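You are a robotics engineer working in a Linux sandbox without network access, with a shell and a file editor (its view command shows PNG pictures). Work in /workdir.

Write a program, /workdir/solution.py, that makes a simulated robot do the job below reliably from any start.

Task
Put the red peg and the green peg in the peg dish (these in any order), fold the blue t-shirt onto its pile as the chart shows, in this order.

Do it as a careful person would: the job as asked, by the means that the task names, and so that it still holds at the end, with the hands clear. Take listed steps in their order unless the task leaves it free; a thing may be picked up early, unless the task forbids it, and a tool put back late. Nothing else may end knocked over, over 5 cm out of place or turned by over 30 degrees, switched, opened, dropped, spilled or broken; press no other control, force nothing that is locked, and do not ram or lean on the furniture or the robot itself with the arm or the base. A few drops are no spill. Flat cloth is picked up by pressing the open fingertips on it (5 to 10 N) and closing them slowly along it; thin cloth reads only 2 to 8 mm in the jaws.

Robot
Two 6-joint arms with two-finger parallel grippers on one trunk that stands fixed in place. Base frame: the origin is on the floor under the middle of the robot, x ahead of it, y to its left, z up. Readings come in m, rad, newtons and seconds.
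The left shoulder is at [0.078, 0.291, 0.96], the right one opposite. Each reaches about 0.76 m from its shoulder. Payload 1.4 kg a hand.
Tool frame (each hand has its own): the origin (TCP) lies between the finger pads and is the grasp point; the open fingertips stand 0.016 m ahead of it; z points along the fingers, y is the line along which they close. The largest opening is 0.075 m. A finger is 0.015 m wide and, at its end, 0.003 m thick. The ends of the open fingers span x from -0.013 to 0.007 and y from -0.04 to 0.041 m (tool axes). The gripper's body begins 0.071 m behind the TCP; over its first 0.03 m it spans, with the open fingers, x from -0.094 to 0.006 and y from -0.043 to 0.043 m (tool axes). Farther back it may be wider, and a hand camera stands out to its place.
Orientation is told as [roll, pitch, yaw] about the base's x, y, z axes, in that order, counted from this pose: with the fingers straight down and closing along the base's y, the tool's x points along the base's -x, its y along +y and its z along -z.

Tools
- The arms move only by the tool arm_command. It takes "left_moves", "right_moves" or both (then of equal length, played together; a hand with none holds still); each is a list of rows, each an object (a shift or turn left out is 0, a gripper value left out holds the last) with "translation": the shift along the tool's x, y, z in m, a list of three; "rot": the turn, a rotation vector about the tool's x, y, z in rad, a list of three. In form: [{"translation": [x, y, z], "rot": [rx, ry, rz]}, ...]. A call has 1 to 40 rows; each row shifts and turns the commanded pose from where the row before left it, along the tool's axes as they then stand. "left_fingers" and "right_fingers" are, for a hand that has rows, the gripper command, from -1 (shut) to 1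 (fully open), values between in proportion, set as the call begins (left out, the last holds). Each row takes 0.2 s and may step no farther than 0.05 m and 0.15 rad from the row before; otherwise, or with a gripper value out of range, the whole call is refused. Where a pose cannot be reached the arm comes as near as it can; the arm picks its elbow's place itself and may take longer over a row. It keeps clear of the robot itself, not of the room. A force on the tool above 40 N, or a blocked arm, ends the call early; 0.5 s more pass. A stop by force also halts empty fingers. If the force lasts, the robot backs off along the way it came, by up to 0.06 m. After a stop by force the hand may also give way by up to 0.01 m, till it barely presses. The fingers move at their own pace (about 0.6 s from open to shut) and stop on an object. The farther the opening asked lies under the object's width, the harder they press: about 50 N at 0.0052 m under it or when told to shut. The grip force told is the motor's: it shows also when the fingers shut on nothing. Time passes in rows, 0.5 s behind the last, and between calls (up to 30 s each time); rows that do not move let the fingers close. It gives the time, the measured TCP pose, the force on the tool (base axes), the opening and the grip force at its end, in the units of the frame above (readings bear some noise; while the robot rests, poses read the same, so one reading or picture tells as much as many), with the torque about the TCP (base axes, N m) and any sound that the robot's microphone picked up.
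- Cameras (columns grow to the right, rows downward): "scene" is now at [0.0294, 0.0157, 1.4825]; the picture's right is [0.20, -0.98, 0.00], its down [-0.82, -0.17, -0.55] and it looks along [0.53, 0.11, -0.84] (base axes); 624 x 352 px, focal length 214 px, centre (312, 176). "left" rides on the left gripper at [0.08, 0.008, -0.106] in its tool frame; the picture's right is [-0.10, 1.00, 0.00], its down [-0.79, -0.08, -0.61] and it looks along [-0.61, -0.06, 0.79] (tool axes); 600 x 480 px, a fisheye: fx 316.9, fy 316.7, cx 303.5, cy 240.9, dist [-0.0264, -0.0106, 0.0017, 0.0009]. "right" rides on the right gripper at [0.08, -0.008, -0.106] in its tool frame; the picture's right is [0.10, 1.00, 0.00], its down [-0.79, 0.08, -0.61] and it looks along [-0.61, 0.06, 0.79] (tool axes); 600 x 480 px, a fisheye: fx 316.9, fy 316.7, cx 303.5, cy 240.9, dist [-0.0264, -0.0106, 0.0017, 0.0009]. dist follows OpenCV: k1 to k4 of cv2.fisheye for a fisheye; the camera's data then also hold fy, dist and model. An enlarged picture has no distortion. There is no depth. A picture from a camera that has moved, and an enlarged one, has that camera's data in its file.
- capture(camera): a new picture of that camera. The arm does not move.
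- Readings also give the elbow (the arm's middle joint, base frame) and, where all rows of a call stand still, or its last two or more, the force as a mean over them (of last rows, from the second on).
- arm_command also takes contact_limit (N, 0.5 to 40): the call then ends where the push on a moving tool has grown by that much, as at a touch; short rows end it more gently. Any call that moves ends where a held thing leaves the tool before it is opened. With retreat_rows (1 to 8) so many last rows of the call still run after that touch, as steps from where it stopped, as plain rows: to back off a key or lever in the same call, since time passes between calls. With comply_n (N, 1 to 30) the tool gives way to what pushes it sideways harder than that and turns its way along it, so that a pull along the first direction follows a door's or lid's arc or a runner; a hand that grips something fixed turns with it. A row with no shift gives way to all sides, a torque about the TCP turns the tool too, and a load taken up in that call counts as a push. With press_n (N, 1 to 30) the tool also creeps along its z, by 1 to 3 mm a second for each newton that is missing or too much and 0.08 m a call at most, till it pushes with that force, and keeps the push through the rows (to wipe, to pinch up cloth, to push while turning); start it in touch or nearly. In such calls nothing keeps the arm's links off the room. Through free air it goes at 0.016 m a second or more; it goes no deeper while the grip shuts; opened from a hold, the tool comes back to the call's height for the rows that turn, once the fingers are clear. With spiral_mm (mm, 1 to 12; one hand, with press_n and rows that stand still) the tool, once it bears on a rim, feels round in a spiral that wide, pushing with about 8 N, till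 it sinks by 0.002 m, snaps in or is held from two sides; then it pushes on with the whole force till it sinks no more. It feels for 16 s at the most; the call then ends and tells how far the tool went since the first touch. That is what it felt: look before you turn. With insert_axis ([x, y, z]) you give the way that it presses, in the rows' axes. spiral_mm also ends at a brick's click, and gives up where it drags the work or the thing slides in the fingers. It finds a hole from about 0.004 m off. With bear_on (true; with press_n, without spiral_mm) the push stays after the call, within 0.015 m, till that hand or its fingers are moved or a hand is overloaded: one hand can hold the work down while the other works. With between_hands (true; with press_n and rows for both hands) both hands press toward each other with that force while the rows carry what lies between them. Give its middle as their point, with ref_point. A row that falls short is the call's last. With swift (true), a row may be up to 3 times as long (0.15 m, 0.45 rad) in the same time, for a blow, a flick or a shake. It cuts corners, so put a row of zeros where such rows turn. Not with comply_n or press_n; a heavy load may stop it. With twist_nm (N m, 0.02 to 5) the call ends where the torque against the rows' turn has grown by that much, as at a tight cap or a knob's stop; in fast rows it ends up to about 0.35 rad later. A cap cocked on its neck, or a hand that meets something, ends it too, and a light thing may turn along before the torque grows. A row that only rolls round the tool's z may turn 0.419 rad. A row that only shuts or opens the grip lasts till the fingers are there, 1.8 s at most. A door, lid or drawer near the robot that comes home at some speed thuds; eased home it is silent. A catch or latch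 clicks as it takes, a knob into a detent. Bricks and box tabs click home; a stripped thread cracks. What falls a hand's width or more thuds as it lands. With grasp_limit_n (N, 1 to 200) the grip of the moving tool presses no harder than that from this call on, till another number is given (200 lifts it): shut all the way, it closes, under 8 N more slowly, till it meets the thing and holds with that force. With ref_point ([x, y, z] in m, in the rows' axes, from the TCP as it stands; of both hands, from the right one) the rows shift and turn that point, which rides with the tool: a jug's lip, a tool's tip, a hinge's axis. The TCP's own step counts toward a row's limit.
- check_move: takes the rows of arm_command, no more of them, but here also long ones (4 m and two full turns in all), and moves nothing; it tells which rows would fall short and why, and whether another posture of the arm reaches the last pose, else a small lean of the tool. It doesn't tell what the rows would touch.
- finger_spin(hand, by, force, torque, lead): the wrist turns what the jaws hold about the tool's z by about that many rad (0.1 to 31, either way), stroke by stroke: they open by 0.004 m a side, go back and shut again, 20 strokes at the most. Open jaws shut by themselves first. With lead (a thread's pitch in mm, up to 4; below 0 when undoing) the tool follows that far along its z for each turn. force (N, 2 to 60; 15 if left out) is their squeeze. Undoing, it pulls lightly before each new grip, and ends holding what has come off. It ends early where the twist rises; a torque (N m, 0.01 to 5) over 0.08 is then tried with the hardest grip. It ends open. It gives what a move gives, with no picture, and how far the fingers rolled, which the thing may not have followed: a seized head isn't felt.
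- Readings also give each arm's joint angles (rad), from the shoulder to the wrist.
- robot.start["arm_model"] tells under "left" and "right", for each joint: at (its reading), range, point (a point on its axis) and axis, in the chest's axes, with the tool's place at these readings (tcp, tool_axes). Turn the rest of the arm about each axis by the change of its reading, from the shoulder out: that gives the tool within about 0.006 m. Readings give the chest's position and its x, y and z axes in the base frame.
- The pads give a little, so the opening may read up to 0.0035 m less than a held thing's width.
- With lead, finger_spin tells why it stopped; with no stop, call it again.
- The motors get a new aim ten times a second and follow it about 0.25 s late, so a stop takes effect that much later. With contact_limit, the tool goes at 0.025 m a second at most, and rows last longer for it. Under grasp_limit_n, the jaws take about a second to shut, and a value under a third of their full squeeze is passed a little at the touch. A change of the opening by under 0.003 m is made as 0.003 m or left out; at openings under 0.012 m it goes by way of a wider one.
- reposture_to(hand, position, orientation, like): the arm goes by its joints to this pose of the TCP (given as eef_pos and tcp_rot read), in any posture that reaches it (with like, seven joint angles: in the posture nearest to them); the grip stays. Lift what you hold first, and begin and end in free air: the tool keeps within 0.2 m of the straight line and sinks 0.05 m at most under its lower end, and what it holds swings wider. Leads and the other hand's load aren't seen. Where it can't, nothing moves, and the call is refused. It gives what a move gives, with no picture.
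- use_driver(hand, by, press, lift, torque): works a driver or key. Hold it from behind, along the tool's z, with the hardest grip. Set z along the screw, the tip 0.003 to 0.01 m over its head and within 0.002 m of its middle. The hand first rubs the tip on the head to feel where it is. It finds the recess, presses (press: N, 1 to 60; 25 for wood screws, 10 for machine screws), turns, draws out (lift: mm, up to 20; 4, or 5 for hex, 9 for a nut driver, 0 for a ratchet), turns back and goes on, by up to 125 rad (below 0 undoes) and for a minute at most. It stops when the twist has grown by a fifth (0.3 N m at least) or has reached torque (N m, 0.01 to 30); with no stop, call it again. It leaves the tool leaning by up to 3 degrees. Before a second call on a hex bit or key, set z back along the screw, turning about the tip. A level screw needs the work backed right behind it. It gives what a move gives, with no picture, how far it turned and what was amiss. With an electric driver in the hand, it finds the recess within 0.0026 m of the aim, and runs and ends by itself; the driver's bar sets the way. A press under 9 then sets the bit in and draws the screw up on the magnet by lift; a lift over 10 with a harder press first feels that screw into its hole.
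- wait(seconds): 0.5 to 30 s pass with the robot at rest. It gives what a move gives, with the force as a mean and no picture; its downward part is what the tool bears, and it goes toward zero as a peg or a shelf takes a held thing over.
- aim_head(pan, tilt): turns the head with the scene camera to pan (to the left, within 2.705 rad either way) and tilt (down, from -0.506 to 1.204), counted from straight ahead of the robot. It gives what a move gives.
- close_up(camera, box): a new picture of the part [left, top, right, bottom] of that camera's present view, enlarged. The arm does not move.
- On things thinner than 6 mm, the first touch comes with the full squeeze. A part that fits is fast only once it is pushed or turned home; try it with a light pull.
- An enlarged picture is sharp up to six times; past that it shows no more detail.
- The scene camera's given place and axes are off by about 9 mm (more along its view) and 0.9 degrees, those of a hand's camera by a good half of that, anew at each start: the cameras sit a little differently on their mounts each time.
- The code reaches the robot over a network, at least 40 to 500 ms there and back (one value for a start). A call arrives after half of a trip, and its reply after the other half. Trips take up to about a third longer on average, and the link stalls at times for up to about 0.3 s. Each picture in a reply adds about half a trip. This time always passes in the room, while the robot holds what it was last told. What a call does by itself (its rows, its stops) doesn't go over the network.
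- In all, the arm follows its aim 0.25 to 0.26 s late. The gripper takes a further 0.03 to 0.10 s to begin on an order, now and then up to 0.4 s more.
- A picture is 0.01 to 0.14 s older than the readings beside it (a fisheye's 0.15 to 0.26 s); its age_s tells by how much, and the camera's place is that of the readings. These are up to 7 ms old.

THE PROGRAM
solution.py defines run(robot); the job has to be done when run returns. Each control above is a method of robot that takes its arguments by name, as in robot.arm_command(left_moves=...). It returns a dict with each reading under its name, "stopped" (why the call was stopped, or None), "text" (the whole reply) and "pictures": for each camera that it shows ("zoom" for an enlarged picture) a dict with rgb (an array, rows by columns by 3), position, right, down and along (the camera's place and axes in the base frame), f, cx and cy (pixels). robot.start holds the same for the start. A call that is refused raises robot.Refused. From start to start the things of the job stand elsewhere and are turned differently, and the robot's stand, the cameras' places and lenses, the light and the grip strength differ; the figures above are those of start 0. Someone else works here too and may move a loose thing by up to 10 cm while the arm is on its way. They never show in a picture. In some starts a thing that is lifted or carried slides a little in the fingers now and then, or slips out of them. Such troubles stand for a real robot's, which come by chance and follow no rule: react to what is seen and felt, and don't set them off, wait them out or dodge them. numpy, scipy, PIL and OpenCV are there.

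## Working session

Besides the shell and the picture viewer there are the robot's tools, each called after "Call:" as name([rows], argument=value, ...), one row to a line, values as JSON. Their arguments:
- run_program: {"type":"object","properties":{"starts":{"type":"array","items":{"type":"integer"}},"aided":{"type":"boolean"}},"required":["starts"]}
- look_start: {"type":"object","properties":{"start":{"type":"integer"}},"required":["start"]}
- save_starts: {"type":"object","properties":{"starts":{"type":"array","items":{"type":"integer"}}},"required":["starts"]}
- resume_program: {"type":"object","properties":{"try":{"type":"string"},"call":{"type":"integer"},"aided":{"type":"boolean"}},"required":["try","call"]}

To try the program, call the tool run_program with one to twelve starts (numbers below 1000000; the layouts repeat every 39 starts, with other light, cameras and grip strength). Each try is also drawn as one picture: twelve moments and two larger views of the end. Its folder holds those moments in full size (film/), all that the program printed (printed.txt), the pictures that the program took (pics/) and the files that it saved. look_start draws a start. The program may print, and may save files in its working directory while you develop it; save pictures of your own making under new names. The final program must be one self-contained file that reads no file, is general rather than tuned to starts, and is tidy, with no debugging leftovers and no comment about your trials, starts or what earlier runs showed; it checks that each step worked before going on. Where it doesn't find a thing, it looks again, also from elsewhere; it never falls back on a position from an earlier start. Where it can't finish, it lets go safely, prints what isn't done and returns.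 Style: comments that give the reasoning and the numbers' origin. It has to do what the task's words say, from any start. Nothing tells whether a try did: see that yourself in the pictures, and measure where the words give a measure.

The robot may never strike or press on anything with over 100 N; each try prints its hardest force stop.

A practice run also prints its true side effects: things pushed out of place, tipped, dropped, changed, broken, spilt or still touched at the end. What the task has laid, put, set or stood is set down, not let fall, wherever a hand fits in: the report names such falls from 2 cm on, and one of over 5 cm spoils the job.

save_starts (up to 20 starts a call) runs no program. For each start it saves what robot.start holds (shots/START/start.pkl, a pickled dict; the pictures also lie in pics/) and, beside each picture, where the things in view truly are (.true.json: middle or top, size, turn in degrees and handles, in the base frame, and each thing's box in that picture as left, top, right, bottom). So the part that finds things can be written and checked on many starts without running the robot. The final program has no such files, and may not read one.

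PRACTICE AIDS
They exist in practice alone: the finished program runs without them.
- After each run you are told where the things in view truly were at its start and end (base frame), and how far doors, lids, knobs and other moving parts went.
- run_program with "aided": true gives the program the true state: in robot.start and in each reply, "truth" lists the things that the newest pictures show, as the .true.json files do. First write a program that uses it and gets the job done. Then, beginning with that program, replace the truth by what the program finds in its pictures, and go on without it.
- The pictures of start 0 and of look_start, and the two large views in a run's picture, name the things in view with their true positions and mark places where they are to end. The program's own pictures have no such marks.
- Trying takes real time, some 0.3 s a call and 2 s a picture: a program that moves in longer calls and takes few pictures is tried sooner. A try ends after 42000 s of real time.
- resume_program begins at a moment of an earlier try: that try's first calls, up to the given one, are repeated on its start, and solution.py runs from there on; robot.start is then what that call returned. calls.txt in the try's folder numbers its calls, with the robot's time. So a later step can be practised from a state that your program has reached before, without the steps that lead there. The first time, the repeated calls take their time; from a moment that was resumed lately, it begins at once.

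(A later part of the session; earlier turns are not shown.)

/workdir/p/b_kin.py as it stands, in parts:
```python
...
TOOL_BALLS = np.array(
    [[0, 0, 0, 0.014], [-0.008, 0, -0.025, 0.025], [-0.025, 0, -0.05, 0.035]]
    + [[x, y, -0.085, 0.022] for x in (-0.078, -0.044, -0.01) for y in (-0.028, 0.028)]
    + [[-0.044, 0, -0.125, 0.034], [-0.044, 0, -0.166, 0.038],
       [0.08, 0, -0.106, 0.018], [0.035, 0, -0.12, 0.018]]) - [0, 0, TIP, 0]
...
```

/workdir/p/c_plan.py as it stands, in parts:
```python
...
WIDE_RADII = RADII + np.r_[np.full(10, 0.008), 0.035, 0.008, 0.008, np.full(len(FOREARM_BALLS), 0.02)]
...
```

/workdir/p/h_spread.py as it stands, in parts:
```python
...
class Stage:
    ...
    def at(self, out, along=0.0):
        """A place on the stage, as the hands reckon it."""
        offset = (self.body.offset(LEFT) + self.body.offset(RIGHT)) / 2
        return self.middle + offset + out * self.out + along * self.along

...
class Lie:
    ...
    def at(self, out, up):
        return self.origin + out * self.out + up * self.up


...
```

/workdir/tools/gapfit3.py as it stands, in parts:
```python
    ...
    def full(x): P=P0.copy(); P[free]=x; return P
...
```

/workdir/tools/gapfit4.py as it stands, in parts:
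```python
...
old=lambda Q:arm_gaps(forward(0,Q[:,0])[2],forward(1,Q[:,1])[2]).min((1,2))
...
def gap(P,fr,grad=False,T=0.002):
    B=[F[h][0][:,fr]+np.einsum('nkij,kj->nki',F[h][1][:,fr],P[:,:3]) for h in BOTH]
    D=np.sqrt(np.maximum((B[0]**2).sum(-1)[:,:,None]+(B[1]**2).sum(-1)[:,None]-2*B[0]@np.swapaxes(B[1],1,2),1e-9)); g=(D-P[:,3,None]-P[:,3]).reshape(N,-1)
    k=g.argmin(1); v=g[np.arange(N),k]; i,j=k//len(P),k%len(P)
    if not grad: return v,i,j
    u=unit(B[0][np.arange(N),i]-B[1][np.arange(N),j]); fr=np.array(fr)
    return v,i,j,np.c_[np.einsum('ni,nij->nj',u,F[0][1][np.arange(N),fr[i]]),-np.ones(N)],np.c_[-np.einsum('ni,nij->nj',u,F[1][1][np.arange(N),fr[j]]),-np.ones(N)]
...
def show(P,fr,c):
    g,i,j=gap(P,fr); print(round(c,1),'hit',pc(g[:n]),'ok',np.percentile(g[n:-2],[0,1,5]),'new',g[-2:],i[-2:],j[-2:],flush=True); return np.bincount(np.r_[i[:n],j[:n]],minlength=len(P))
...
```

```bash
cd /workdir; cat > /tmp/f6.py <<'EOF'
import sys; sys.path.insert(0,'/workdir/tools')
import gapfit4; from gapfit4 import *
def fit(P0,fr,free,tie,it=400,wh=8):
    P=P0.copy(); m1=0; m2=0
    for k in range(it):
        v,i,j,a,b=gap(P,fr,True); r=np.r_[v[:n]+0.002,np.minimum(v[n:-2],0),np.maximum(v[-2:]+0.002,0)]; w=np.r_[np.where(r[:n]>0,wh,0.5),np.full(N-n-2,0.15),20,5]
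        s=np.sqrt(1+(r/0.003)**2); d=w*r/0.003/s; g=np.zeros(P.shape); np.add.at(g,i,d[:,None]*a); np.add.at(g,j,d[:,None]*b); g+=60*(P-P0)
        for x,y in tie: t=g[x]+g[y]*[1,-1,1,1]; g[x]=t; g[y]=t*[1,-1,1,1]
        m1=0.8*m1+0.2*g; m2=0.97*m2+0.03*g*g; P-=free*0.001*min(1,2*(1-k/it))*m1/(np.sqrt(m2/(1-0.97**(k+1)))+1)
    return P,(w*(s-1)).sum()
P=np.r_[np.c_[TOOL_BALLS[:,:3],WIDE_RADII[:13]-0.008],[[0,0,-0.063*k,.05] for k in range(5)],[[-0.115,-0.06,-0.1,0.015],[-0.115,0.06,-0.1,0.015],[-0.09,0,-0.02,0.03],[-0.09,0,0.02,0.03],[-0.06,0,-0.215,0.06]]]; fr=[0]*13+[2]*5+[0,0,3,3,2]; P[10,3]=0.045
free=np.zeros(P.shape); free[:,3]=1; free[18:]=1; free[20:,1]=0
tie=[(3,4),(5,6),(7,8),(18,19)]
v=old(Q); print('old: hits>0',(v[:n]>0).mean(),'hits>.012',(v[:n]>0.012).mean(),'ok blocked',(v[n:]<0).mean())
for wh in (4,10):
    P1,c=fit(P,fr,free,tie,wh=wh); cnt=show(P1,fr,c); v=gap(P1,fr)[0]; print('hits>0',(v[:n]>0).mean(),'hits>.012',(v[:n]>0.012).mean(),'ok blocked',(v[n:]<0).mean())
print(np.c_[fr,P1,cnt])
EOF
time python /tmp/f6.py
```

```text
406 3500 old hit [-0.053 -0.043 -0.029 -0.021 -0.008  0.003  0.011  0.025] ok [-0.053 -0.051 -0.045 -0.026] new [0.018 0.019]
old: hits>0 0.13793103448275862 hits>.012 0.022167487684729065 ok blocked 0.689605939463164
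1400.6 hit [-0.046 -0.017 -0.01  -0.005 -0.002  0.002  0.009  0.031] ok [-0.07  -0.042 -0.027] new [ 0.005 -0.002] [20 22] [16 22]
hits>0 0.15270935960591134 hits>.012 0.017241379310344827 ok blocked 0.36236436322101656
1699.4 hit [-0.047 -0.022 -0.014 -0.009 -0.004 -0.001  0.004  0.019] ok [-0.071 -0.046 -0.03 ] new [ 0.003 -0.002] [20 22] [16 22]
hits>0 0.0665024630541872 hits>.012 0.0049261083743842365 ok blocked 0.41376356367789835
[[  0.      0.      0.     -0.016   0.022   3.   ]
 [  0.     -0.008   0.     -0.041   0.031  14.   ]
 [  0.     -0.025   0.     -0.066   0.018   4.   ]
 [  0.     -0.078  -0.028  -0.101   0.014   7.   ]
 [  0.     -0.078   0.028  -0.101   0.014   9.   ]
 [  0.     -0.044  -0.028  -0.101   0.018   2.   ]
 [  0.     -0.044   0.028  -0.101   0.018  10.   ]
 [  0.     -0.01   -0.028  -0.101   0.006   2.   ]
 [  0.     -0.01    0.028  -0.101   0.006   0.   ]
 [  0.     -0.044   0.     -0.141   0.03   26.   ]
 [  0.     -0.044   0.     -0.182   0.036  48.   ]
 [  0.      0.08    0.     -0.122   0.014  35.   ]
 [  0.      0.035   0.     -0.136   0.007  11.   ]
 [  2.      0.      0.      0.      0.049 120.   ]
 [  2.      0.      0.     -0.063   0.023  19.   ]
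 [  2.      0.      0.     -0.126   0.025  12.   ]
 [  2.      0.      0.     -0.189   0.042  29.   ]
 [  2.      0.      0.     -0.252   0.052   5.   ]
 [  0.     -0.114  -0.075  -0.089  -0.     22.   ]
 [  0.     -0.114   0.075  -0.089  -0.     23.   ]
 [  3.     -0.083   0.     -0.023   0.026 239.   ]
 [  3.     -0.076   0.      0.027   0.027 172.   ]
 [  2.     -0.063   0.     -0.211   0.069   0.   ]]
real	0m29.504s
user	0m24.482s
sys	0m4.910s
```

```bash
cd /workdir && ls && wc -l p/*.py e.py tools/*.py && cat build.sh emu.sh
```

```text
build.sh
e.py
e1.py
e2.py
e3.py
e4.py
e5.py
emu.sh
old
p
pics
rep.sh
runs
shots
sim
solution.py
src
start0
tools
view
    57 p/a_head.py
    92 p/b_kin.py
   171 p/c_plan.py
   230 p/d_see.py
   187 p/e_arms.py
   140 p/f_pegs.py
   210 p/f_push.py
   142 p/g_cloth.py
   253 p/h_spread.py
   130 p/i_fold.py
    21 e.py
    32 tools/coll.py
    44 tools/dev.py
    66 tools/dry.py
    26 tools/fake.py
    22 tools/gapfit.py
    32 tools/gapfit2.py
    39 tools/gapfit3.py
    48 tools/gapfit4.py
    42 tools/gapfit5.py
    17 tools/held.py
    12 tools/lies.py
     8 tools/load.py
    20 tools/mklay.py
    16 tools/prog.py
    17 tools/sheet.py
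    22 tools/stiff.py
  2096 total
#!/bin/bash
# development build: parts + dev aids + experiment
cd /workdir; cat p/[a-y]_*.py tools/dev.py ${1:-e.py} > solution.py
#!/bin/bash
# two at a time
cd /workdir; export OMP_NUM_THREADS=1 OPENBLAS_NUM_THREADS=1; cp solution.py /tmp/sol_$$.py; export SOL=/tmp/sol_$$.py
printf '%s\n' "$@" | xargs -P2 -n1 python sim/emu.py 2>&1
```

```bash
cd /workdir && cat p/a_head.py p/b_kin.py p/c_plan.py
```

```text
"""Put two pegs in their dish, then fold a crumpled t-shirt onto its pile."""
import contextlib
import itertools

import cv2
import numpy as np
from scipy import ndimage
from scipy.spatial.transform import Rotation

TABLE = 0.74                       # height of the table top, m
UP = np.array([0.0, 0.0, 1.0])
HANDS = ('left', 'right')
LEFT, RIGHT = 0, 1


class Trouble(Exception):
    """A step that cannot be done."""


class Slip(Trouble):
    """A step that went wrong, and is worth another try."""


def length(v):
    return np.sqrt(np.einsum('...i,...i', v, v))


def unit(v):
    return v / (length(v)[..., None] + 1e-12)


def heading(angle):
    return np.stack([np.cos(angle), np.sin(angle)], -1)


def bearing(v):
    return np.arctan2(v[..., 1], v[..., 0])


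def across(v):
    """The level vector v turned a quarter to the left."""
    return np.stack([-v[..., 1], v[..., 0]], -1)


def beyond(values):
    return np.maximum(values, 0)


def wrap(angle, period=2 * np.pi):
    return (angle + period / 2) % period - period / 2


def at_height(xy, z):
    xy = np.asarray(xy)[..., :2]
    return np.concatenate([xy, np.broadcast_to(z, xy.shape[:-1])[..., None]], -1)


# ---------------------------------------------------------------- kinematics
# The lengths and ranges are those of robot.start["arm_model"], in closed form: a waist,
# three parallel pitch joints, a sideways lean and a roll whose axis misses the fingers.
# All places of a hand in this program are those of its tip, the middle between the fingertips.
SIDE = np.array([1.0, -1.0])
WAIST = np.array([[0.06, 0.3, 0.96], [0.06, -0.3, 0.96]])
SHOULDER, UPPER_ARM, FOREARM, WRIST, ELBOW_ZERO = 0.02, 0.264, 0.2523, 0.0739, 0.2401
TIP = 0.016                                                    # fingertips ahead of the TCP
WRIST_TO_TIP = np.array([0.044, 0.0, 0.1664 + TIP])
# The ranges less 0.06 rad for corrections; the elbow also stays 0.3 rad short of straight.
JOINT_MIN = np.array([-2.52, -1.47, ELBOW_ZERO + 0.3, -1.47, 0.1, -2.0])
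JOINT_MAX = np.array([2.95, 2.0, 2.99, 1.47, 3.04, 2.0])
STIFFNESS = np.array([80.0, 80.0, 80.0, 10.0, 10.0, 10.0])    # N m/rad, torque over lag
DOWN = np.diag([-1.0, 1.0, -1.0])                              # tool axes at roll = pitch = yaw = 0
FULL_OPENING = 0.075
# Balls (x, y, z, radius in tool axes) that cover fingers, body, wrist and hand camera.
TOOL_BALLS = np.array(
    [[0, 0, 0, 0.014], [-0.008, 0, -0.025, 0.025], [-0.025, 0, -0.05, 0.035]]
    + [[x, y, -0.085, 0.022] for x in (-0.078, -0.044, -0.01) for y in (-0.028, 0.028)]
    + [[-0.044, 0, -0.125, 0.034], [-0.044, 0, -0.166, 0.038],
       [0.08, 0, -0.106, 0.018], [0.035, 0, -0.12, 0.018]]) - [0, 0, TIP, 0]
FOREARM_BALLS = np.linspace(0, 1, 5)[:, None]
RADII = np.r_[TOOL_BALLS[:, 3], np.full(len(FOREARM_BALLS), 0.04)]


def forward(hand, q):
    """Tip, tool axes and ball centres for joint angles; hand may be an array of hands."""
    side = SIDE[hand][..., None]
    waist, shoulder, elbow, pitch, lean, roll = np.moveaxis(q, -1, 0)[..., None]
    out = at_height(heading(-(side * waist)[..., 0]), 0.0)

    def link(angle):
        return np.sin(angle) * out + np.cos(angle) * UP

    pitch, lean, roll = shoulder + elbow + pitch, side * (lean - np.pi / 2), -side * roll
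    first = WAIST[hand] + SHOULDER * out + UPPER_ARM * link(shoulder)
    forearm = FOREARM * link(shoulder + elbow - ELBOW_ZERO)
    ahead, aside, back = link(pitch), at_height(across(out), 0.0), link(pitch + np.pi / 2)
    z = np.cos(lean) * ahead + np.sin(lean) * aside
    y = np.cos(lean) * aside - np.sin(lean) * ahead
    axes = np.stack([np.cos(roll) * back + np.sin(roll) * y,
                     np.cos(roll) * y - np.sin(roll) * back, z], -1)
    tip = first + forearm + WRIST * ahead + axes @ WRIST_TO_TIP
    balls = np.concatenate([tip[..., None, :] + TOOL_BALLS[:, :3] @ np.swapaxes(axes, -1, -2),
                            first[..., None, :] + FOREARM_BALLS * forearm[..., None, :]], -2)
    return tip, axes, balls


def inverse(hand, tip, axes):
    """Joint angles for tool poses; a pose beyond reach gives a straight elbow."""
    side, wrist = SIDE[hand], tip - axes @ WRIST_TO_TIP - WAIST[hand]
    azimuth, x, z = bearing(wrist), axes[..., 0], axes[..., 2]
    out = at_height(heading(azimuth), 0.0)
    pitch = wrap(np.arctan2(np.sum(z * out, -1), z[..., 2]) - 2.0) + 2.0
    lean = np.arcsin(np.clip(np.sum(z * np.cross(UP, out), -1), -1, 1))
    back = np.cos(pitch)[..., None] * out - np.sin(pitch)[..., None] * UP
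    roll = np.arctan2(np.sum(x * np.cross(z, back), -1), np.sum(x * back, -1))
    far = length(wrist[..., :2]) - SHOULDER - WRIST * np.sin(pitch)
    high = wrist[..., 2] - WRIST * np.cos(pitch)
    bend = np.arccos(np.clip((far ** 2 + high ** 2 - UPPER_ARM ** 2 - FOREARM ** 2)
                             / (2 * UPPER_ARM * FOREARM), -1, 1))
    shoulder = np.arctan2(far, high) - np.arctan2(FOREARM * np.sin(bend),
                                                  UPPER_ARM + FOREARM * np.cos(bend))
    elbow = bend + ELBOW_ZERO
    return np.stack([-side * azimuth, shoulder, elbow, pitch - shoulder - elbow,
                     np.pi / 2 + side * lean, -side * roll], -1)


def tool_axes(yaw, tilt):
    """Fingers down, closing across the direction yaw, their tips tilted toward it."""
    yaw, tilt = np.broadcast_arrays(yaw, tilt)
    toward = at_height(heading(yaw), 0.0)
    y = np.cross(UP, toward)
    z = np.sin(tilt)[..., None] * toward - np.cos(tilt)[..., None] * UP
    return np.stack([np.cross(y, z), y, z], -1)


def turned(axes, angle):
    return Rotation.from_rotvec(angle * UP).as_matrix() @ axes


def leaned(axes, lean):
    """Tool axes turned so that the wrist moves toward a level vector, by its length in rad."""
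    return Rotation.from_rotvec(at_height(across(lean), 0.0)).as_matrix() @ axes


def pressing(hand, q, force):
    """The joint command that makes the soft arm at q push straight down with that force."""
    probes = forward(hand, q + 1e-4 * np.vstack([np.zeros(6), np.eye(6)]))[0][:, 2]
    return q - force * (probes[1:] - probes[0]) / 1e-4 / STIFFNESS


# ---------------------------------------------------------------- maps and motion planning
CELL = 0.002                                     # side of a map cell, m
MAP_ORIGIN, MAP_SHAPE = np.array([-0.1, -0.9]), (550, 900)     # rows along x, columns along y
MAP_POINTS = MAP_ORIGIN + CELL * np.stack(np.indices(MAP_SHAPE), -1)
# The trunk's shoulder plate, with the 0.017 m that the robot itself keeps from it.
PLATE = np.array([[-0.3, -0.427, 0.853], [0.174, 0.427, 0.912]])
MARGIN = 0.012                                   # covers the arms' lag and reading errors
# The robot keeps its arms apart as if the balls were this much larger, the wrist's most of all.
WIDE_RADII = RADII + np.r_[np.full(10, 0.008), 0.035, 0.008, 0.008, np.full(len(FOREARM_BALLS), 0.02)]
BOTH = np.array([LEFT, RIGHT])


def sample(field, xy):
    cells = np.moveaxis((np.asarray(xy)[..., :2] - MAP_ORIGIN) / CELL, -1, 0)
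    flat = ndimage.map_coordinates(field, cells.reshape(2, -1), float, order=1, mode='nearest')
    return flat.reshape(cells.shape[1:])


def distance_to(mask):
    """Distance of each map cell from a region, below zero inside it."""
    outside, inside = (cv2.distanceTransform(m.astype(np.uint8), cv2.DIST_L2, 5)
                       for m in (mask == 0, mask != 0))
    return np.clip((outside - inside) * CELL, -1, 1)


def box_distance(excess):
    return length(np.maximum(excess, 0)) + np.minimum(excess.max(-1), 0)


class Room:
    """What the arms keep clear of: table, trunk, and named blocks that stand on the table."""

    def __init__(self):
        self.blocks = {}

    def put(self, name, mask, top):
        self.blocks[name] = (distance_to(mask), top)

    def clearance(self, balls):
        """Free space round each ball; the two finger balls may touch the table."""
        free = box_distance(np.abs(balls - PLATE.mean(0)) - np.ptp(PLATE, axis=0) / 2)
        free[..., 2:] = np.minimum(free[..., 2:], balls[..., 2:, 2] - TABLE)
        for field, top in self.blocks.values():
            excess = np.stack([sample(field, balls), balls[..., 2] - top], -1)
            free = np.minimum(free, box_distance(excess))
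        return free - RADII


def arm_gaps(a, b):
    """Free space between each ball of one arm and each of the other."""
    square = (np.sum(a * a, -1)[..., :, None] + np.sum(b * b, -1)[..., None, :]
              - 2 * a @ np.swapaxes(b, -1, -2))
    return np.sqrt(np.maximum(square, 0)) - WIDE_RADII[:, None] - WIDE_RADII


def refine(room, path, fixed, points, axes, pull, twist, margin):
    """Bend a joint path (steps, hands, joints) toward wanted tips and axes (Gauss-Newton).

    pull and twist weigh the points and axes; what is marked fixed stays. The weights put
    joint ranges and clearance first, then the points, the axes and smoothness. Returns the
    path and its worst fault in metres: a point missed, or a ball far inside the margin.
    """
    steps = len(path)
    loose = np.repeat(~fixed.ravel(), 6)
    change = np.diff(np.eye(steps), axis=0)
    smooth = np.kron(0.03 ** 2 * change.T @ change, np.diag([1, 1, 1, 0.4, 0.4, 0.3] * 2))
    probes = 1e-4 * np.vstack([np.zeros(12), np.eye(12)]).reshape(13, 1, 2, 6)

    def errors(q):
        tip, now, balls = forward(BOTH, q)
        gaps = arm_gaps(balls[..., 0, :, :], balls[..., 1, :, :])
        free = np.minimum(room.clearance(balls), np.stack([gaps.min(-1), gaps.min(-2)], -2))
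        turn = (now - axes) * twist[..., None, None]
        return np.concatenate([pull[..., None] * (tip - points), 2 * np.minimum(free - margin, 0),
                               turn[..., 1], turn[..., 2],
                               2 * (q - np.clip(q, JOINT_MIN, JOINT_MAX))], -1)

    def cost(q):
        return np.sum(errors(q) ** 2) + q.ravel() @ smooth @ q.ravel()

    worst, damping = cost(path), 1e-3
    for _ in range(30):
        error = errors(path + probes).reshape(13, steps, -1)
        slope = np.moveaxis(error[1:] - error[0], 0, 1) / 1e-4
        normal = smooth.copy()
        for k, block in enumerate(slope @ np.swapaxes(slope, 1, 2)):
            normal[12 * k:12 * k + 12, 12 * k:12 * k + 12] += block
        descent = -(slope @ error[0][..., None]).ravel() - smooth @ path.ravel()
        normal, before = normal[np.ix_(loose, loose)], worst
        for _ in range(7):
            trial = path.copy()
            trial.reshape(-1)[loose] += np.linalg.solve(normal + damping * np.eye(len(normal)),
                                                        descent[loose])
            if (value := cost(trial)) < worst:
                path, worst, damping = trial, value, damping / 4
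                break
            damping = damping * 6 + 1e-5
        if before - worst < 0.003 * before:
            break
    path = np.where(fixed[..., None], path, np.clip(path, JOINT_MIN - 0.02, JOINT_MAX + 0.02))
    error = errors(path)
    fault = np.maximum(length(error[..., :3]) * (pull >= 1),
                       -error[..., 3:3 + len(RADII)].min(-1) / 2 + MARGIN - margin)
    return path, np.max(fault * ~fixed)


def plan_transit(room, start, goals, margin=MARGIN, height=TABLE + 0.115):
    """A path to joint goals {hand: q} that climbs steeply and crosses above the heap."""
    end = np.array([goals.get(hand, start[hand]) for hand in BOTH])
    share = 0.5 - 0.5 * np.cos(np.linspace(0, np.pi, 14))
    path = start + share[:, None, None] * (end - start)
    points, axes, _ = forward(BOTH, path)
    ramps = [points[k, :, 2] + 3 * length((points - points[k])[..., :2]) for k in (0, -1)]
    points[..., 2] = np.maximum(points[..., 2], np.minimum(height, np.minimum(*ramps)))
    fixed = np.tile([hand not in goals for hand in BOTH], (len(path), 1))
    fixed[[0, -1]] = True
    weights = np.ones(fixed.shape)
    return refine(room, path, fixed, points, axes, 0.2 * weights, 0.01 * weights, margin)


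def plan_carry(room, start, tracks, turns=None, twist=0.012, margin=MARGIN):
    """A path on which tips follow {hand: points} and keep their axes, or take on {hand: axes}."""
    steps = 1 + len(next(iter(tracks.values())))
    path = np.tile(start, (steps, 1, 1))
    points, axes, _ = forward(BOTH, path)
    fixed = np.ones((steps, 2), bool)
    for hand, track in tracks.items():
        points[1:, hand], fixed[1:, hand] = track, False
    for hand, end in (turns or {}).items():
        if end.ndim == 2:
            turn = Rotation.from_matrix(end @ axes[0, hand].T).as_rotvec()
            end = Rotation.from_rotvec(np.linspace(0 * turn, turn, steps)[1:]).as_matrix() @ axes[0, hand]
        axes[1:, hand] = end
    weights = np.ones(fixed.shape)
    return refine(room, path, fixed, points, axes, weights, twist * weights, margin)


def grips(room, hand, point, closing, slack, max_tilt, later=None):
    """Poses with both fingertips level at a point, best first: their costs and joints.

    closing is the wanted direction of the jaws' travel, and slack how far it may be off;
    max_tilt is passed only where nothing else reaches.
    later is a place that the hand should also reach with that grip, and its turn on the way.
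    """
    off, flip, tilt = (a.ravel() for a in np.meshgrid(
        np.linspace(-1, 1, 15), (-0.5 * np.pi, 0.5 * np.pi), np.linspace(-1, 1, 19) * (max_tilt + 0.225)))
    axes = tool_axes(closing + off * slack + flip, tilt)
    tip = point + 0.007 * np.abs(np.sin(tilt))[:, None] * UP
    q = inverse(hand, np.stack([tip, tip + 0.04 * UP]), axes)
    spare = np.minimum(q - JOINT_MIN, JOINT_MAX - q).min((0, 2))
    free = room.clearance(forward(hand, q[0])[2]).min(-1)
    cost = (0.5 * off ** 2 + 4 * tilt ** 2 + 25 * beyond(np.abs(tilt) - max_tilt) + 0.05 * q[0, :, 5] ** 2
            + 2 * beyond(0.15 - spare) + 30 * beyond(2 * MARGIN - free) + 100 * beyond(MARGIN - free))
    if later is not None:
        then = inverse(hand, later[0], turned(axes, later[1]))
        cost += 15 * length(forward(hand, then)[0] - later[0]) + 3 * beyond(np.abs(then[:, 5]) - JOINT_MAX[5])
    order = [k for k in np.argsort(cost) if spare[k] > 0 and free[k] > MARGIN / 2]
    return cost[order], q[0, order]


def best_pair(left, right):
    """The cheapest two grips, one of each hand, that keep the arms apart: cost and joints."""
    if not (len(left[0]) and len(right[0])):
        return np.inf, None
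    (cost_l, q_l), (cost_r, q_r) = ([a[::len(a) // 130 + 1] for a in g] for g in (left, right))
    gap = arm_gaps(forward(LEFT, q_l)[2][:, None], forward(RIGHT, q_r)[2]).min((-1, -2))
    cost = np.where(gap > 0, cost_l[:, None] + cost_r + 15 * beyond(0.035 - gap) + 100 * beyond(MARGIN - gap), np.inf)
    i, j = np.unravel_index(np.argmin(cost), cost.shape)
    return cost[i, j], {LEFT: q_l[i], RIGHT: q_r[j]}
```

```bash
cd /workdir && cat p/d_see.py p/e_arms.py
```

```text
# ---------------------------------------------------------------- seeing
class View:
    """One picture: its geometry, and the colour classes of its pixels."""

    def __init__(self, picture):
        self.rgb = np.asarray(picture['rgb'])
        self.position = np.array(picture['position'], float)
        self.axes = np.array([picture[k] for k in ('right', 'down', 'along')], float)
        self.focal = np.array([picture['f'], picture.get('fy', picture['f'])])
        self.centre = np.array([picture['cx'], picture['cy']])
        self.fisheye = picture['dist'] if picture.get('model') == 'fisheye' else None
        # Logarithms of colour ratios do not change with shade; the 6 calms dark pixels.
        red, green, blue = np.moveaxis(
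            np.log(cv2.GaussianBlur(self.rgb.astype(np.float32), (0, 0), 0.7) + 6), -1, 0)
        r, b = red - green, blue - green
        self.warmth, self.light = r - b, np.maximum(np.maximum(red, green), blue)
        self.vivid = np.abs(r)
        # Wood reads r = 0 to 0.2 and b = -0.1 to -0.4; each limit is about half way to a thing.
        lit = self.light > np.log(30)
        self.red = lit & (r + 0.5 * b > 0.25) & (r > 0.35)
        self.green = lit & (r < -0.12) & (b < -0.2) & (r + b < -0.5)
        self.yellow = lit & (b < -0.9) & (np.abs(r - 0.1) < 0.3)
        self.blue = lit & (b - r > 0.42) & (b > 0.08)
        # The printed sun is paler than the dish, but has blue all round it.
        within_blue = ndimage.binary_fill_holes(ndimage.binary_dilation(self.blue, iterations=2))
        self.sun = within_blue & (b < -0.55) & (np.abs(r - 0.1) < 0.3)

    def _radius(self, angle):
        if self.fisheye is None:
            return np.tan(np.minimum(angle, 1.5))
        return angle * np.polyval(np.r_[self.fisheye[::-1], 1], angle ** 2)

    def pixels(self, points):
        local = (points - self.position) @ self.axes.T
        off_axis = length(local[..., :2]) + 1e-9
        scale = self._radius(np.arctan2(off_axis, local[..., 2])) / off_axis
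        return self.centre + self.focal * local[..., :2] * scale[..., None]

    def rays(self, pixels):
        offset = (np.asarray(pixels, float) - self.centre) / self.focal
        table = np.linspace(0, 1.4, 400)
        angle = np.interp(length(offset), self._radius(table), table)
        return at_height(unit(offset) * np.sin(angle)[..., None], np.cos(angle)) @ self.axes

    def cast(self, pixels, z):
        """Where the pixels' rays meet the level z."""
        rays = self.rays(pixels)
        return (self.position + rays * (z - self.position[2]) / np.minimum(rays[..., 2:], -0.02))[..., :2]

    def on_level(self, z, *images, points=MAP_POINTS):
        """Pixel images laid out as maps, as if all they show lay at the level z."""
        where = np.clip(self.pixels(at_height(points, z)), -9, 9999).astype(np.float32)
        maps = [cv2.remap(image.astype(np.float32), where, None, cv2.INTER_LINEAR) for image in images]
        return [m > 0.5 if image.dtype == bool else m for m, image in zip(maps, images)]


def disc(radius):
    return cv2.getStructuringElement(cv2.MORPH_ELLIPSE, (2 * round(radius / CELL) + 1,) * 2)


def grown(mask, by):
    """A map region grown by some metres, or shrunk if they are below zero."""
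    return (cv2.dilate if by > 0 else cv2.erode)(mask.astype(np.uint8), disc(abs(by))) > 0


def area(mask):
    return np.count_nonzero(mask) * CELL ** 2


def parts(mask, least):
    """The connected parts of a map region that cover at least some square metres, largest first."""
    _, labels, facts, _ = cv2.connectedComponentsWithStats(mask.astype(np.uint8))
    sizes = facts[1:, cv2.CC_STAT_AREA] * CELL ** 2
    return [labels == k + 1 for k in np.argsort(-sizes) if sizes[k] >= least]


def outline(mask):
    """The outer border of a region's largest part, anticlockwise, in metres."""
    borders = cv2.findContours(mask.astype(np.uint8), cv2.RETR_EXTERNAL, cv2.CHAIN_APPROX_NONE)[0]
    return MAP_ORIGIN + CELL * max(borders, key=cv2.contourArea)[:, 0, ::-1]


def polygon(corners):
    cells = np.round(16 * (np.asarray(corners) - MAP_ORIGIN) / CELL).astype(np.int32)
    return cv2.fillPoly(np.zeros(MAP_SHAPE, np.uint8), [cells[:, ::-1]], 1, shift=4) > 0


def hull(mask):
    return polygon(cv2.convexHull(MAP_POINTS[mask].astype(np.float32))[:, 0])


def rectangle(mask):
    """Middle, size (short, long) and direction of the long side of the least box round a region."""
    middle, size, degrees = cv2.minAreaRect(MAP_POINTS[mask].astype(np.float32))
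    return np.array(middle), np.sort(size), np.radians(degrees + 90 * (size[0] < size[1]))


def box_of(mask, up):
    """Middle, direction, width and length of a boxy region that lies within 0.35 rad of a direction.

    The outermost 2 % at each side do not count, so that a small tip does not move the box.
    """
    ups = heading(bearing(up) + np.linspace(-0.35, 0.35, 71))
    axes = np.stack([across(ups), ups], 1)
    low, high = np.percentile(axes @ MAP_POINTS[mask].T, [2, 98], axis=-1)
    best = np.argmin(ndimage.uniform_filter1d(np.prod(high - low, -1), 7))
    return (low + high)[best] / 2 @ axes[best], ups[best], *(high - low)[best] / 0.96


def straight_side(mask, outward):
    """A point on the longest straight piece of a region's border that faces about outward,
    that piece's own normal, and its length."""
    border = outline(mask)
    normals = -across(unit(np.roll(border, -5, 0) - np.roll(border, 5, 0)))
    border = border[(normals @ outward > 0.85) & ((border - MAP_POINTS[mask].mean(0)) @ outward > 0)]
    if len(border) < 10:
        return MAP_POINTS[mask].mean(0), outward, 0.0
    reach = heading(bearing(outward) + np.linspace(-0.3, 0.3, 41)) @ border.T
    on_line = (np.abs(reach[:, ::3, None] - reach[:, None]) < 0.004).reshape(-1, len(border))
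    points = border[on_line[np.argmax(on_line.sum(1))]]
    normal = np.linalg.eigh(np.cov(points.T))[1][:, 0]
    normal *= np.sign(normal @ outward)
    return points.mean(0) + CELL / 2 * normal, normal, len(points) * CELL


def along_border(corners, step):
    """Points at even steps on the lines through some corners."""
    way = np.r_[0, np.cumsum(length(np.diff(corners, axis=0)))]
    return np.stack([np.interp(np.arange(0, way[-1], step), way, a) for a in np.transpose(corners)], -1)


def fit_shape(mask, shape, middle, angle, span, swing):
    """Shift and turn points, from a guessed pose, till they lie on a region's border.

    Returns their root mean square distance from it, and the pose. No point counts for more
    than 0.02 m, so that a part may be hidden or touch something else.
    """
    field = np.minimum(np.abs(distance_to(mask)), 0.02) ** 2
    for span, step, swing, turns in ((span, 0.012, swing, 21), (0.014, 0.002, swing / 8, 11)):
        steps = np.arange(-span, span + 1e-6, step)
        middles = middle + np.stack(np.meshgrid(steps, steps), -1).reshape(-1, 2)
        angles = angle + np.linspace(-swing, swing, turns)
        misfit = np.array([sample(field, middles[:, None] + shape @ [way, across(way)]).mean(1)
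                           for way in heading(angles)])
        i, j = np.unravel_index(np.argmin(misfit), misfit.shape)
        middle, angle = middles[j], angles[i]
    return np.sqrt(misfit.min()), middle, angle


def cloth_map(view, z=TABLE):
    """Map of the blue cloth, with its print: all that is less warm than wood between blue."""
    blue, warmth, light = view.on_level(z, view.blue, view.warmth, view.light)
    blue = grown(grown(blue, -0.002), 0.002)
    closed = grown(grown(blue, 0.016), -0.016)
    ring = grown(closed, 0.03) & ~closed & (light > np.log(90))
    if not ring.any():
        return blue
    pale = (warmth < np.median(warmth[ring]) - 0.2) & (light > np.log(90))
    return ndimage.binary_fill_holes(blue | closed & pale)


def find_front(view, things):
    """Map of how far each cell lies behind the table's front edge.

    The edge is the longest straight step from dim to bright that has all things behind it.
    If none shows, the table reaches under the trunk.
    """
    light = cv2.GaussianBlur(view.on_level(TABLE, view.light)[0], (0, 0), 2)
    seen = ~grown((light < np.log(85)) | things, 0.014) & (length(MAP_POINTS - [0.3, 0]) < 0.65)
    slope = np.stack(np.gradient(light), -1)
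    seen &= length(slope) > 0.008
    points, slope, held = MAP_POINTS[seen], unit(slope[seen]), MAP_POINTS[things][::20]
    best = (0.3 * 0.004 / CELL ** 2, heading(0.0), 0.1)      # an edge shows for 0.3 m at least
    for inward in heading(np.radians(np.arange(-70, 70, 0.5))):
        along = slope @ inward
        votes, steps = np.histogram(points @ inward, 200, (-0.2, 0.6),
                                    weights=np.sign(along) * (np.abs(along) > 0.95))
        votes = np.convolve(votes, [0.25, 0.5, 0.25], 'same') * (steps[1:] < np.min(held @ inward) + 0.02)
        if votes.max() > best[0]:
            best = (votes.max(), inward, steps[np.argmax(votes) + 1])
    return MAP_POINTS @ best[1] - best[2]


def find_chart(view, things, depth):
    """Map of the chart, which stands on the table and is less warm in colour than the wood."""
    warmth, light = (cv2.medianBlur(m, 5) for m in view.on_level(TABLE, view.warmth, view.light))
    ring = grown(things, 0.05) & ~grown(things, 0.025) & (depth > 0.02) & (light > np.log(90))
    pale = ((warmth < np.median(warmth[ring]) - 0.12) & (light > np.median(light[ring]) - 0.3)
            & (np.abs(depth - 0.47) < 0.27) & ~grown(things, 0.01) & (length(MAP_POINTS) < 1.0))
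    writing = np.abs(cv2.Laplacian(light, cv2.CV_32F))
    found = parts(grown(grown(pale, 0.008), -0.028), 0.004)
    if not found:
        return np.zeros(MAP_SHAPE, bool)
    return hull(grown(max(found, key=lambda part: writing[part].sum()), 0.022))


def find_cloths(view):
    """Maps of the broad blue things within reach, from left to right."""
    blue = cloth_map(view) & (length(MAP_POINTS - [0.1, 0]) < 0.85)
    cores = parts(grown(blue, -0.024), 0.0005)
    found = [grown(core, 0.04) & blue for core in cores if length(MAP_POINTS[core].mean(0)) < 0.85]
    return sorted(found, key=lambda part: -MAP_POINTS[part][:, 1].mean())


def find_prints(view, z):
    """The suns of face-up shirts: where each is, and the direction from the waves under it to it."""
    yellow, blue, light = view.on_level(z, view.sun, view.blue, view.light)
    white = ~blue & ~yellow & (light > np.log(110)) & grown(cloth_map(view, z), -0.006)
    prints = []
    for part in parts(grown(yellow, -0.004), 0.0002):
        sun = MAP_POINTS[part].mean(0)
        waves = MAP_POINTS[white & (np.abs(length(MAP_POINTS - sun) - 0.07) < 0.022)]
        if len(waves) > 30:
            prints.append((sun, bearing(sun - waves.mean(0))))
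    return prints


def dish_map(view, z):
    """Map of the yellow dish as if it lay at the level z; empty if it does not show."""
    yellow = grown(grown(view.on_level(z, view.yellow)[0], 0.006), -0.006)
    found = parts(yellow & (length(MAP_POINTS) < 1.0), 0.006)
    return hull(found[0]) if found else np.zeros(MAP_SHAPE, bool)


def find_dish(view):
    """Map of the yellow dish at the height of its rim, or None."""
    dish = dish_map(view, TABLE + 0.025)
    return dish if dish.any() else None


# ---------------------------------------------------------------- the robot
# Each joint trails its command by LAG_BIAS +- LAG_FRICTION (rad), by the way it last turned.
LAG_BIAS = np.array([0.0, 0.003, -0.005, 0.004, -0.001, 0.0])
LAG_FRICTION = np.array([0.004, 0.012, 0.011, 0.008, 0.006, 0.006])
PARK = np.array([inverse(hand, np.array([0.162, 0.473 * SIDE[hand], 1.024]),
                         tool_axes(1.05 * SIDE[hand], 0.2)) for hand in BOTH])


class Body:
    """Arms and cameras: plays joint paths as rows, and takes pictures."""

    def __init__(self, robot):
        self.robot, self.reading, self.room = robot, robot.start, Room()
        self.aim = self.joints()              # what the arms were last told
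        self.fell_short = False               # whether the robot has cut the last call short to avoid itself
        self.mounts = ([], [])                # measured errors of the hand cameras' places
        self.offsets = ([np.zeros(2)], [np.zeros(2)])   # where a hand found things, less where the head did
        self.pinched = [DOWN, DOWN]           # tool axes in which the held cloth lies untwisted
        for hand in BOTH:
            self._correct_mount(hand, View(robot.start['pictures'][HANDS[hand]]))

    def pose(self, hand):
        axes = Rotation.from_euler('xyz', self.reading[HANDS[hand] + '_tcp_rot']).as_matrix() @ DOWN
        return self.reading[HANDS[hand] + '_eef_pos'] + TIP * axes[:, 2], axes

    def joints(self):
        return np.array([inverse(hand, *self.pose(hand)) for hand in BOTH])

    def tip(self, hand):
        return self.pose(hand)[0]

    def offset(self, hand):
        """Where this hand finds things, less where the head sees them."""
        return np.median(self.offsets[hand][-5:], 0)

    def opening(self, hand):
        return self.reading[HANDS[hand] + '_gripper_width']

    def force(self, hand):
        return np.array(self.reading[HANDS[hand] + '_contact_force'])

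    def _send(self, path, hands, opening, **options):
        call = {}
        for hand in hands:
            tip, axes, _ = forward(hand, np.vstack([self.aim[hand], path[:, hand]]))
            back = np.swapaxes(axes[:-1], 1, 2)
            shifts = (back @ np.diff(tip - TIP * axes[..., 2], axis=0)[..., None])[..., 0]
            turns = Rotation.from_matrix(back @ axes[1:]).as_rotvec()
            call[HANDS[hand] + '_moves'] = [{'translation': shift, 'rot': turn} for shift, turn
                                            in zip(shifts.tolist(), turns.tolist())]
            if opening is not None:
                call[HANDS[hand] + '_fingers'] = float(2 * opening / FULL_OPENING - 1)
        self.reading = self.robot.arm_command(**call, **options)
        # After a stop the robot counts on from where the arms are.
        self.fell_short = 'hand out of reach' in self.reading['text']
        done = not (self.reading['stopped'] or self.fell_short)
        self.aim[hands] = (path[-1] if done else self.joints())[hands]
        for hand in hands if self.fell_short else []:
            self._settle(hand)
        return done

    def _settle(self, hand):
        """Make the present pose the commanded one, which is unknown after rows that fell short."""
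        self.aim[hand], name = self.joints()[hand], HANDS[hand]
        with contextlib.suppress(self.robot.Refused):
            self.reading = self.robot.reposture_to(hand=name, position=self.reading[name + '_eef_pos'],
                                                   orientation=self.reading[name + '_tcp_rot'])

    def play(self, path, hands, speed=0.24, opening=None, **options):
        """Follow a joint path from where the arms are, at one speed or one for each of its legs.

        False if a stop ended it.
        """
        hands, path = list(hands), np.array(path)
        path[1:] += LAG_BIAS + LAG_FRICTION * np.tanh(np.diff(path, axis=0) / 0.008)
        path[0] = self.aim
        knots = np.arange(len(path))
        fine = np.linspace(0, knots[-1], 8 * knots[-1] + 1)

        def along(where):
            return np.apply_along_axis(lambda q: np.interp(where, knots, q), 0, path)

        tip, axes, _ = forward(np.array(hands), along(fine)[:, hands])
        # A row lasts 0.2 s, and may shift 0.05 m and turn 0.15 rad, or three times that if swift.
        swift = np.max(speed) > 0.245
        shift = length(np.diff(tip - TIP * axes[..., 2], axis=0))
        shift /= 0.2 * np.repeat(speed * np.ones(knots[-1]), 8)[:, None]
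        turn = length(np.diff(axes, axis=0).reshape(len(fine) - 1, -1, 9)) / np.sqrt(2)
        rows = np.r_[0, np.cumsum(np.maximum(shift, turn / (0.3 if swift else 0.14)).max(1) + 1e-6)]
        path = along(np.interp(np.linspace(0, rows[-1], int(rows[-1]) + 2)[1:], rows, fine))
        if swift:
            options['swift'] = True
        return all(self._send(path[k:k + 40], hands, opening, **options)
                   for k in range(0, len(path), 40))

    def fingers(self, hands, opening, **options):
        """Open or shut the jaws. Rows that creep by a hair take less time than one that stands still."""
        self._send(self.aim + 0.0004 * np.array([1, -1, 0])[:, None, None], list(hands), opening, **options)

    def lead(self, tracks, twist=0.1, turns=None, **options):
        """Lead the tips through {hand: points}; twist tells how firmly they keep their axes."""
        path, fault = plan_carry(self.room, self.joints(), tracks, turns, twist)
        note('lead fault', fault)  #dev
        if not self.play(path, tracks, **options) and self.fell_short:
            rest = {hand: np.linspace(self.tip(hand), track[-1], 6)[1:] for hand, track in tracks.items()}
            self.play(plan_carry(self.room, self.joints(), rest, margin=2 * MARGIN)[0], tracks, 0.15)

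    def press(self, targets, force, opening=None):
        """Bring the tips down to {hand: point} and push on what is there with about that force.

        The soft arm is commanded past the point; where the surface proves to be lower than
        reckoned, the force falls short and the push is renewed from where the hand has got to.
        """
        tracks = {hand: point + np.outer([0.025, 0.012, 0], UP) for hand, point in targets.items()}
        path, fault = plan_carry(self.room, self.joints(), tracks, twist=0.1)
        note('press fault', fault)  #dev
        hands, speed = list(targets), [0.2, 0.1, 0.04, 0.05]        # a faster touch is a knock
        for _ in range(3):
            pushed = [pressing(hand, path[-1, hand], force) for hand in BOTH]
            self.play([*path, pushed], hands, speed, opening)
            hands = [hand for hand in hands if not 0.75 * force < self.force(hand)[2] < force + 6]
            if not hands:
                break
            path, speed = self.joints()[None], 0.05

    def transit(self, goals, speed=0.45, **options):
        """Go to joint goals {hand: q} through free air; after a stop, by a wider way."""
        for margin in (MARGIN, 2.5 * MARGIN, 4 * MARGIN):
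            path, fault = plan_transit(self.room, self.joints(), goals, margin)
            note('transit fault', fault)  #dev
            if fault < 2 * MARGIN and self.play(path, goals, speed, **options):
                return
        raise Slip('there is no free way for the arms')

    def park(self, hands=BOTH, **options):
        """Take the hands out of the scene camera's view."""
        away = {hand: PARK[hand] for hand in hands if np.abs(self.aim[hand] - PARK[hand]).max() > 0.1}
        if away:
            self.transit(away, **options)

    def scene(self, region=None):
        """A picture from the head, enlarged to some points on the table if they are given."""
        if region is None:
            self.wide = View(self.robot.capture(camera='scene')['pictures']['scene'])
            return self.wide
        pixels, size = self.wide.pixels(at_height(region, TABLE)), self.wide.rgb.shape[1::-1]
        box = np.clip([pixels.min(0), pixels.max(0)], 0, size).astype(int)
        return View(self.robot.close_up(camera='scene', box=box.ravel().tolist())['pictures']['zoom'])

    def hand_view(self, hand):
        """A picture from a hand, in which places compare well with that hand's readings."""
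        picture = self.robot.capture(camera=HANDS[hand])['pictures'][HANDS[hand]]
        return self._correct_mount(hand, View(picture))

    def _correct_mount(self, hand, view):
        """Shift the camera so that it sees the two fingertips where they are."""
        tip, axes = self.pose(hand)
        dark = (view.light < np.log(75)) & ~view.blue
        labels = cv2.connectedComponents(cv2.medianBlur(dark.astype(np.uint8), 5))[1]
        column, row = view.pixels(tip - 0.096 * axes[:, 2]).astype(int)
        gripper = dark & (labels == np.bincount(labels[row - 30:row, column - 40:column + 40].ravel(),
                                                dark[row - 30:row, column - 40:column + 40].ravel()).argmax())
        view.hidden = cv2.dilate((gripper | (view.light < np.log(16))).astype(np.uint8), np.ones((9, 9))) > 0
        half = self.opening(hand) / 2 + 0.0015
        tips = tip + np.array([[0.005, -half, 0], [0.005, half, 0]]) @ axes.T
        expected, seen = view.pixels(tips), []
        for column, row in expected.astype(int):
            rows, columns = np.nonzero(gripper[row - 45:row + 40, column - 35:column + 35])
            if len(rows) and 0 < rows.min() and np.count_nonzero(rows < rows.min() + 8) < 90:
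                seen.append([column - 35 + columns[rows < rows.min() + 3].mean(), row - 45 + rows.min()])
        if half > 0.018 and len(seen) == 2 and length(np.diff(seen - expected, axis=0)[0]) < 16:
            rays = view.rays(seen)
            off_ray = np.eye(3) - rays[:, :, None] * rays[:, None, :]
            self.mounts[hand].append(axes.T @ np.linalg.solve(
                off_ray.sum(0) + 0.02 * np.eye(3), np.einsum('kij,kj', off_ray, tips - view.position)))
            note('mount', hand, self.mounts[hand][-1] * 1000)  #dev
        if self.mounts[hand]:
            view.position += axes @ np.median(self.mounts[hand], 0)
        return view


def shifted(hand, q, by):
    """The joints for the pose of q moved by a vector."""
    tip, axes, _ = forward(hand, q)
    return inverse(hand, tip + by, axes)
```

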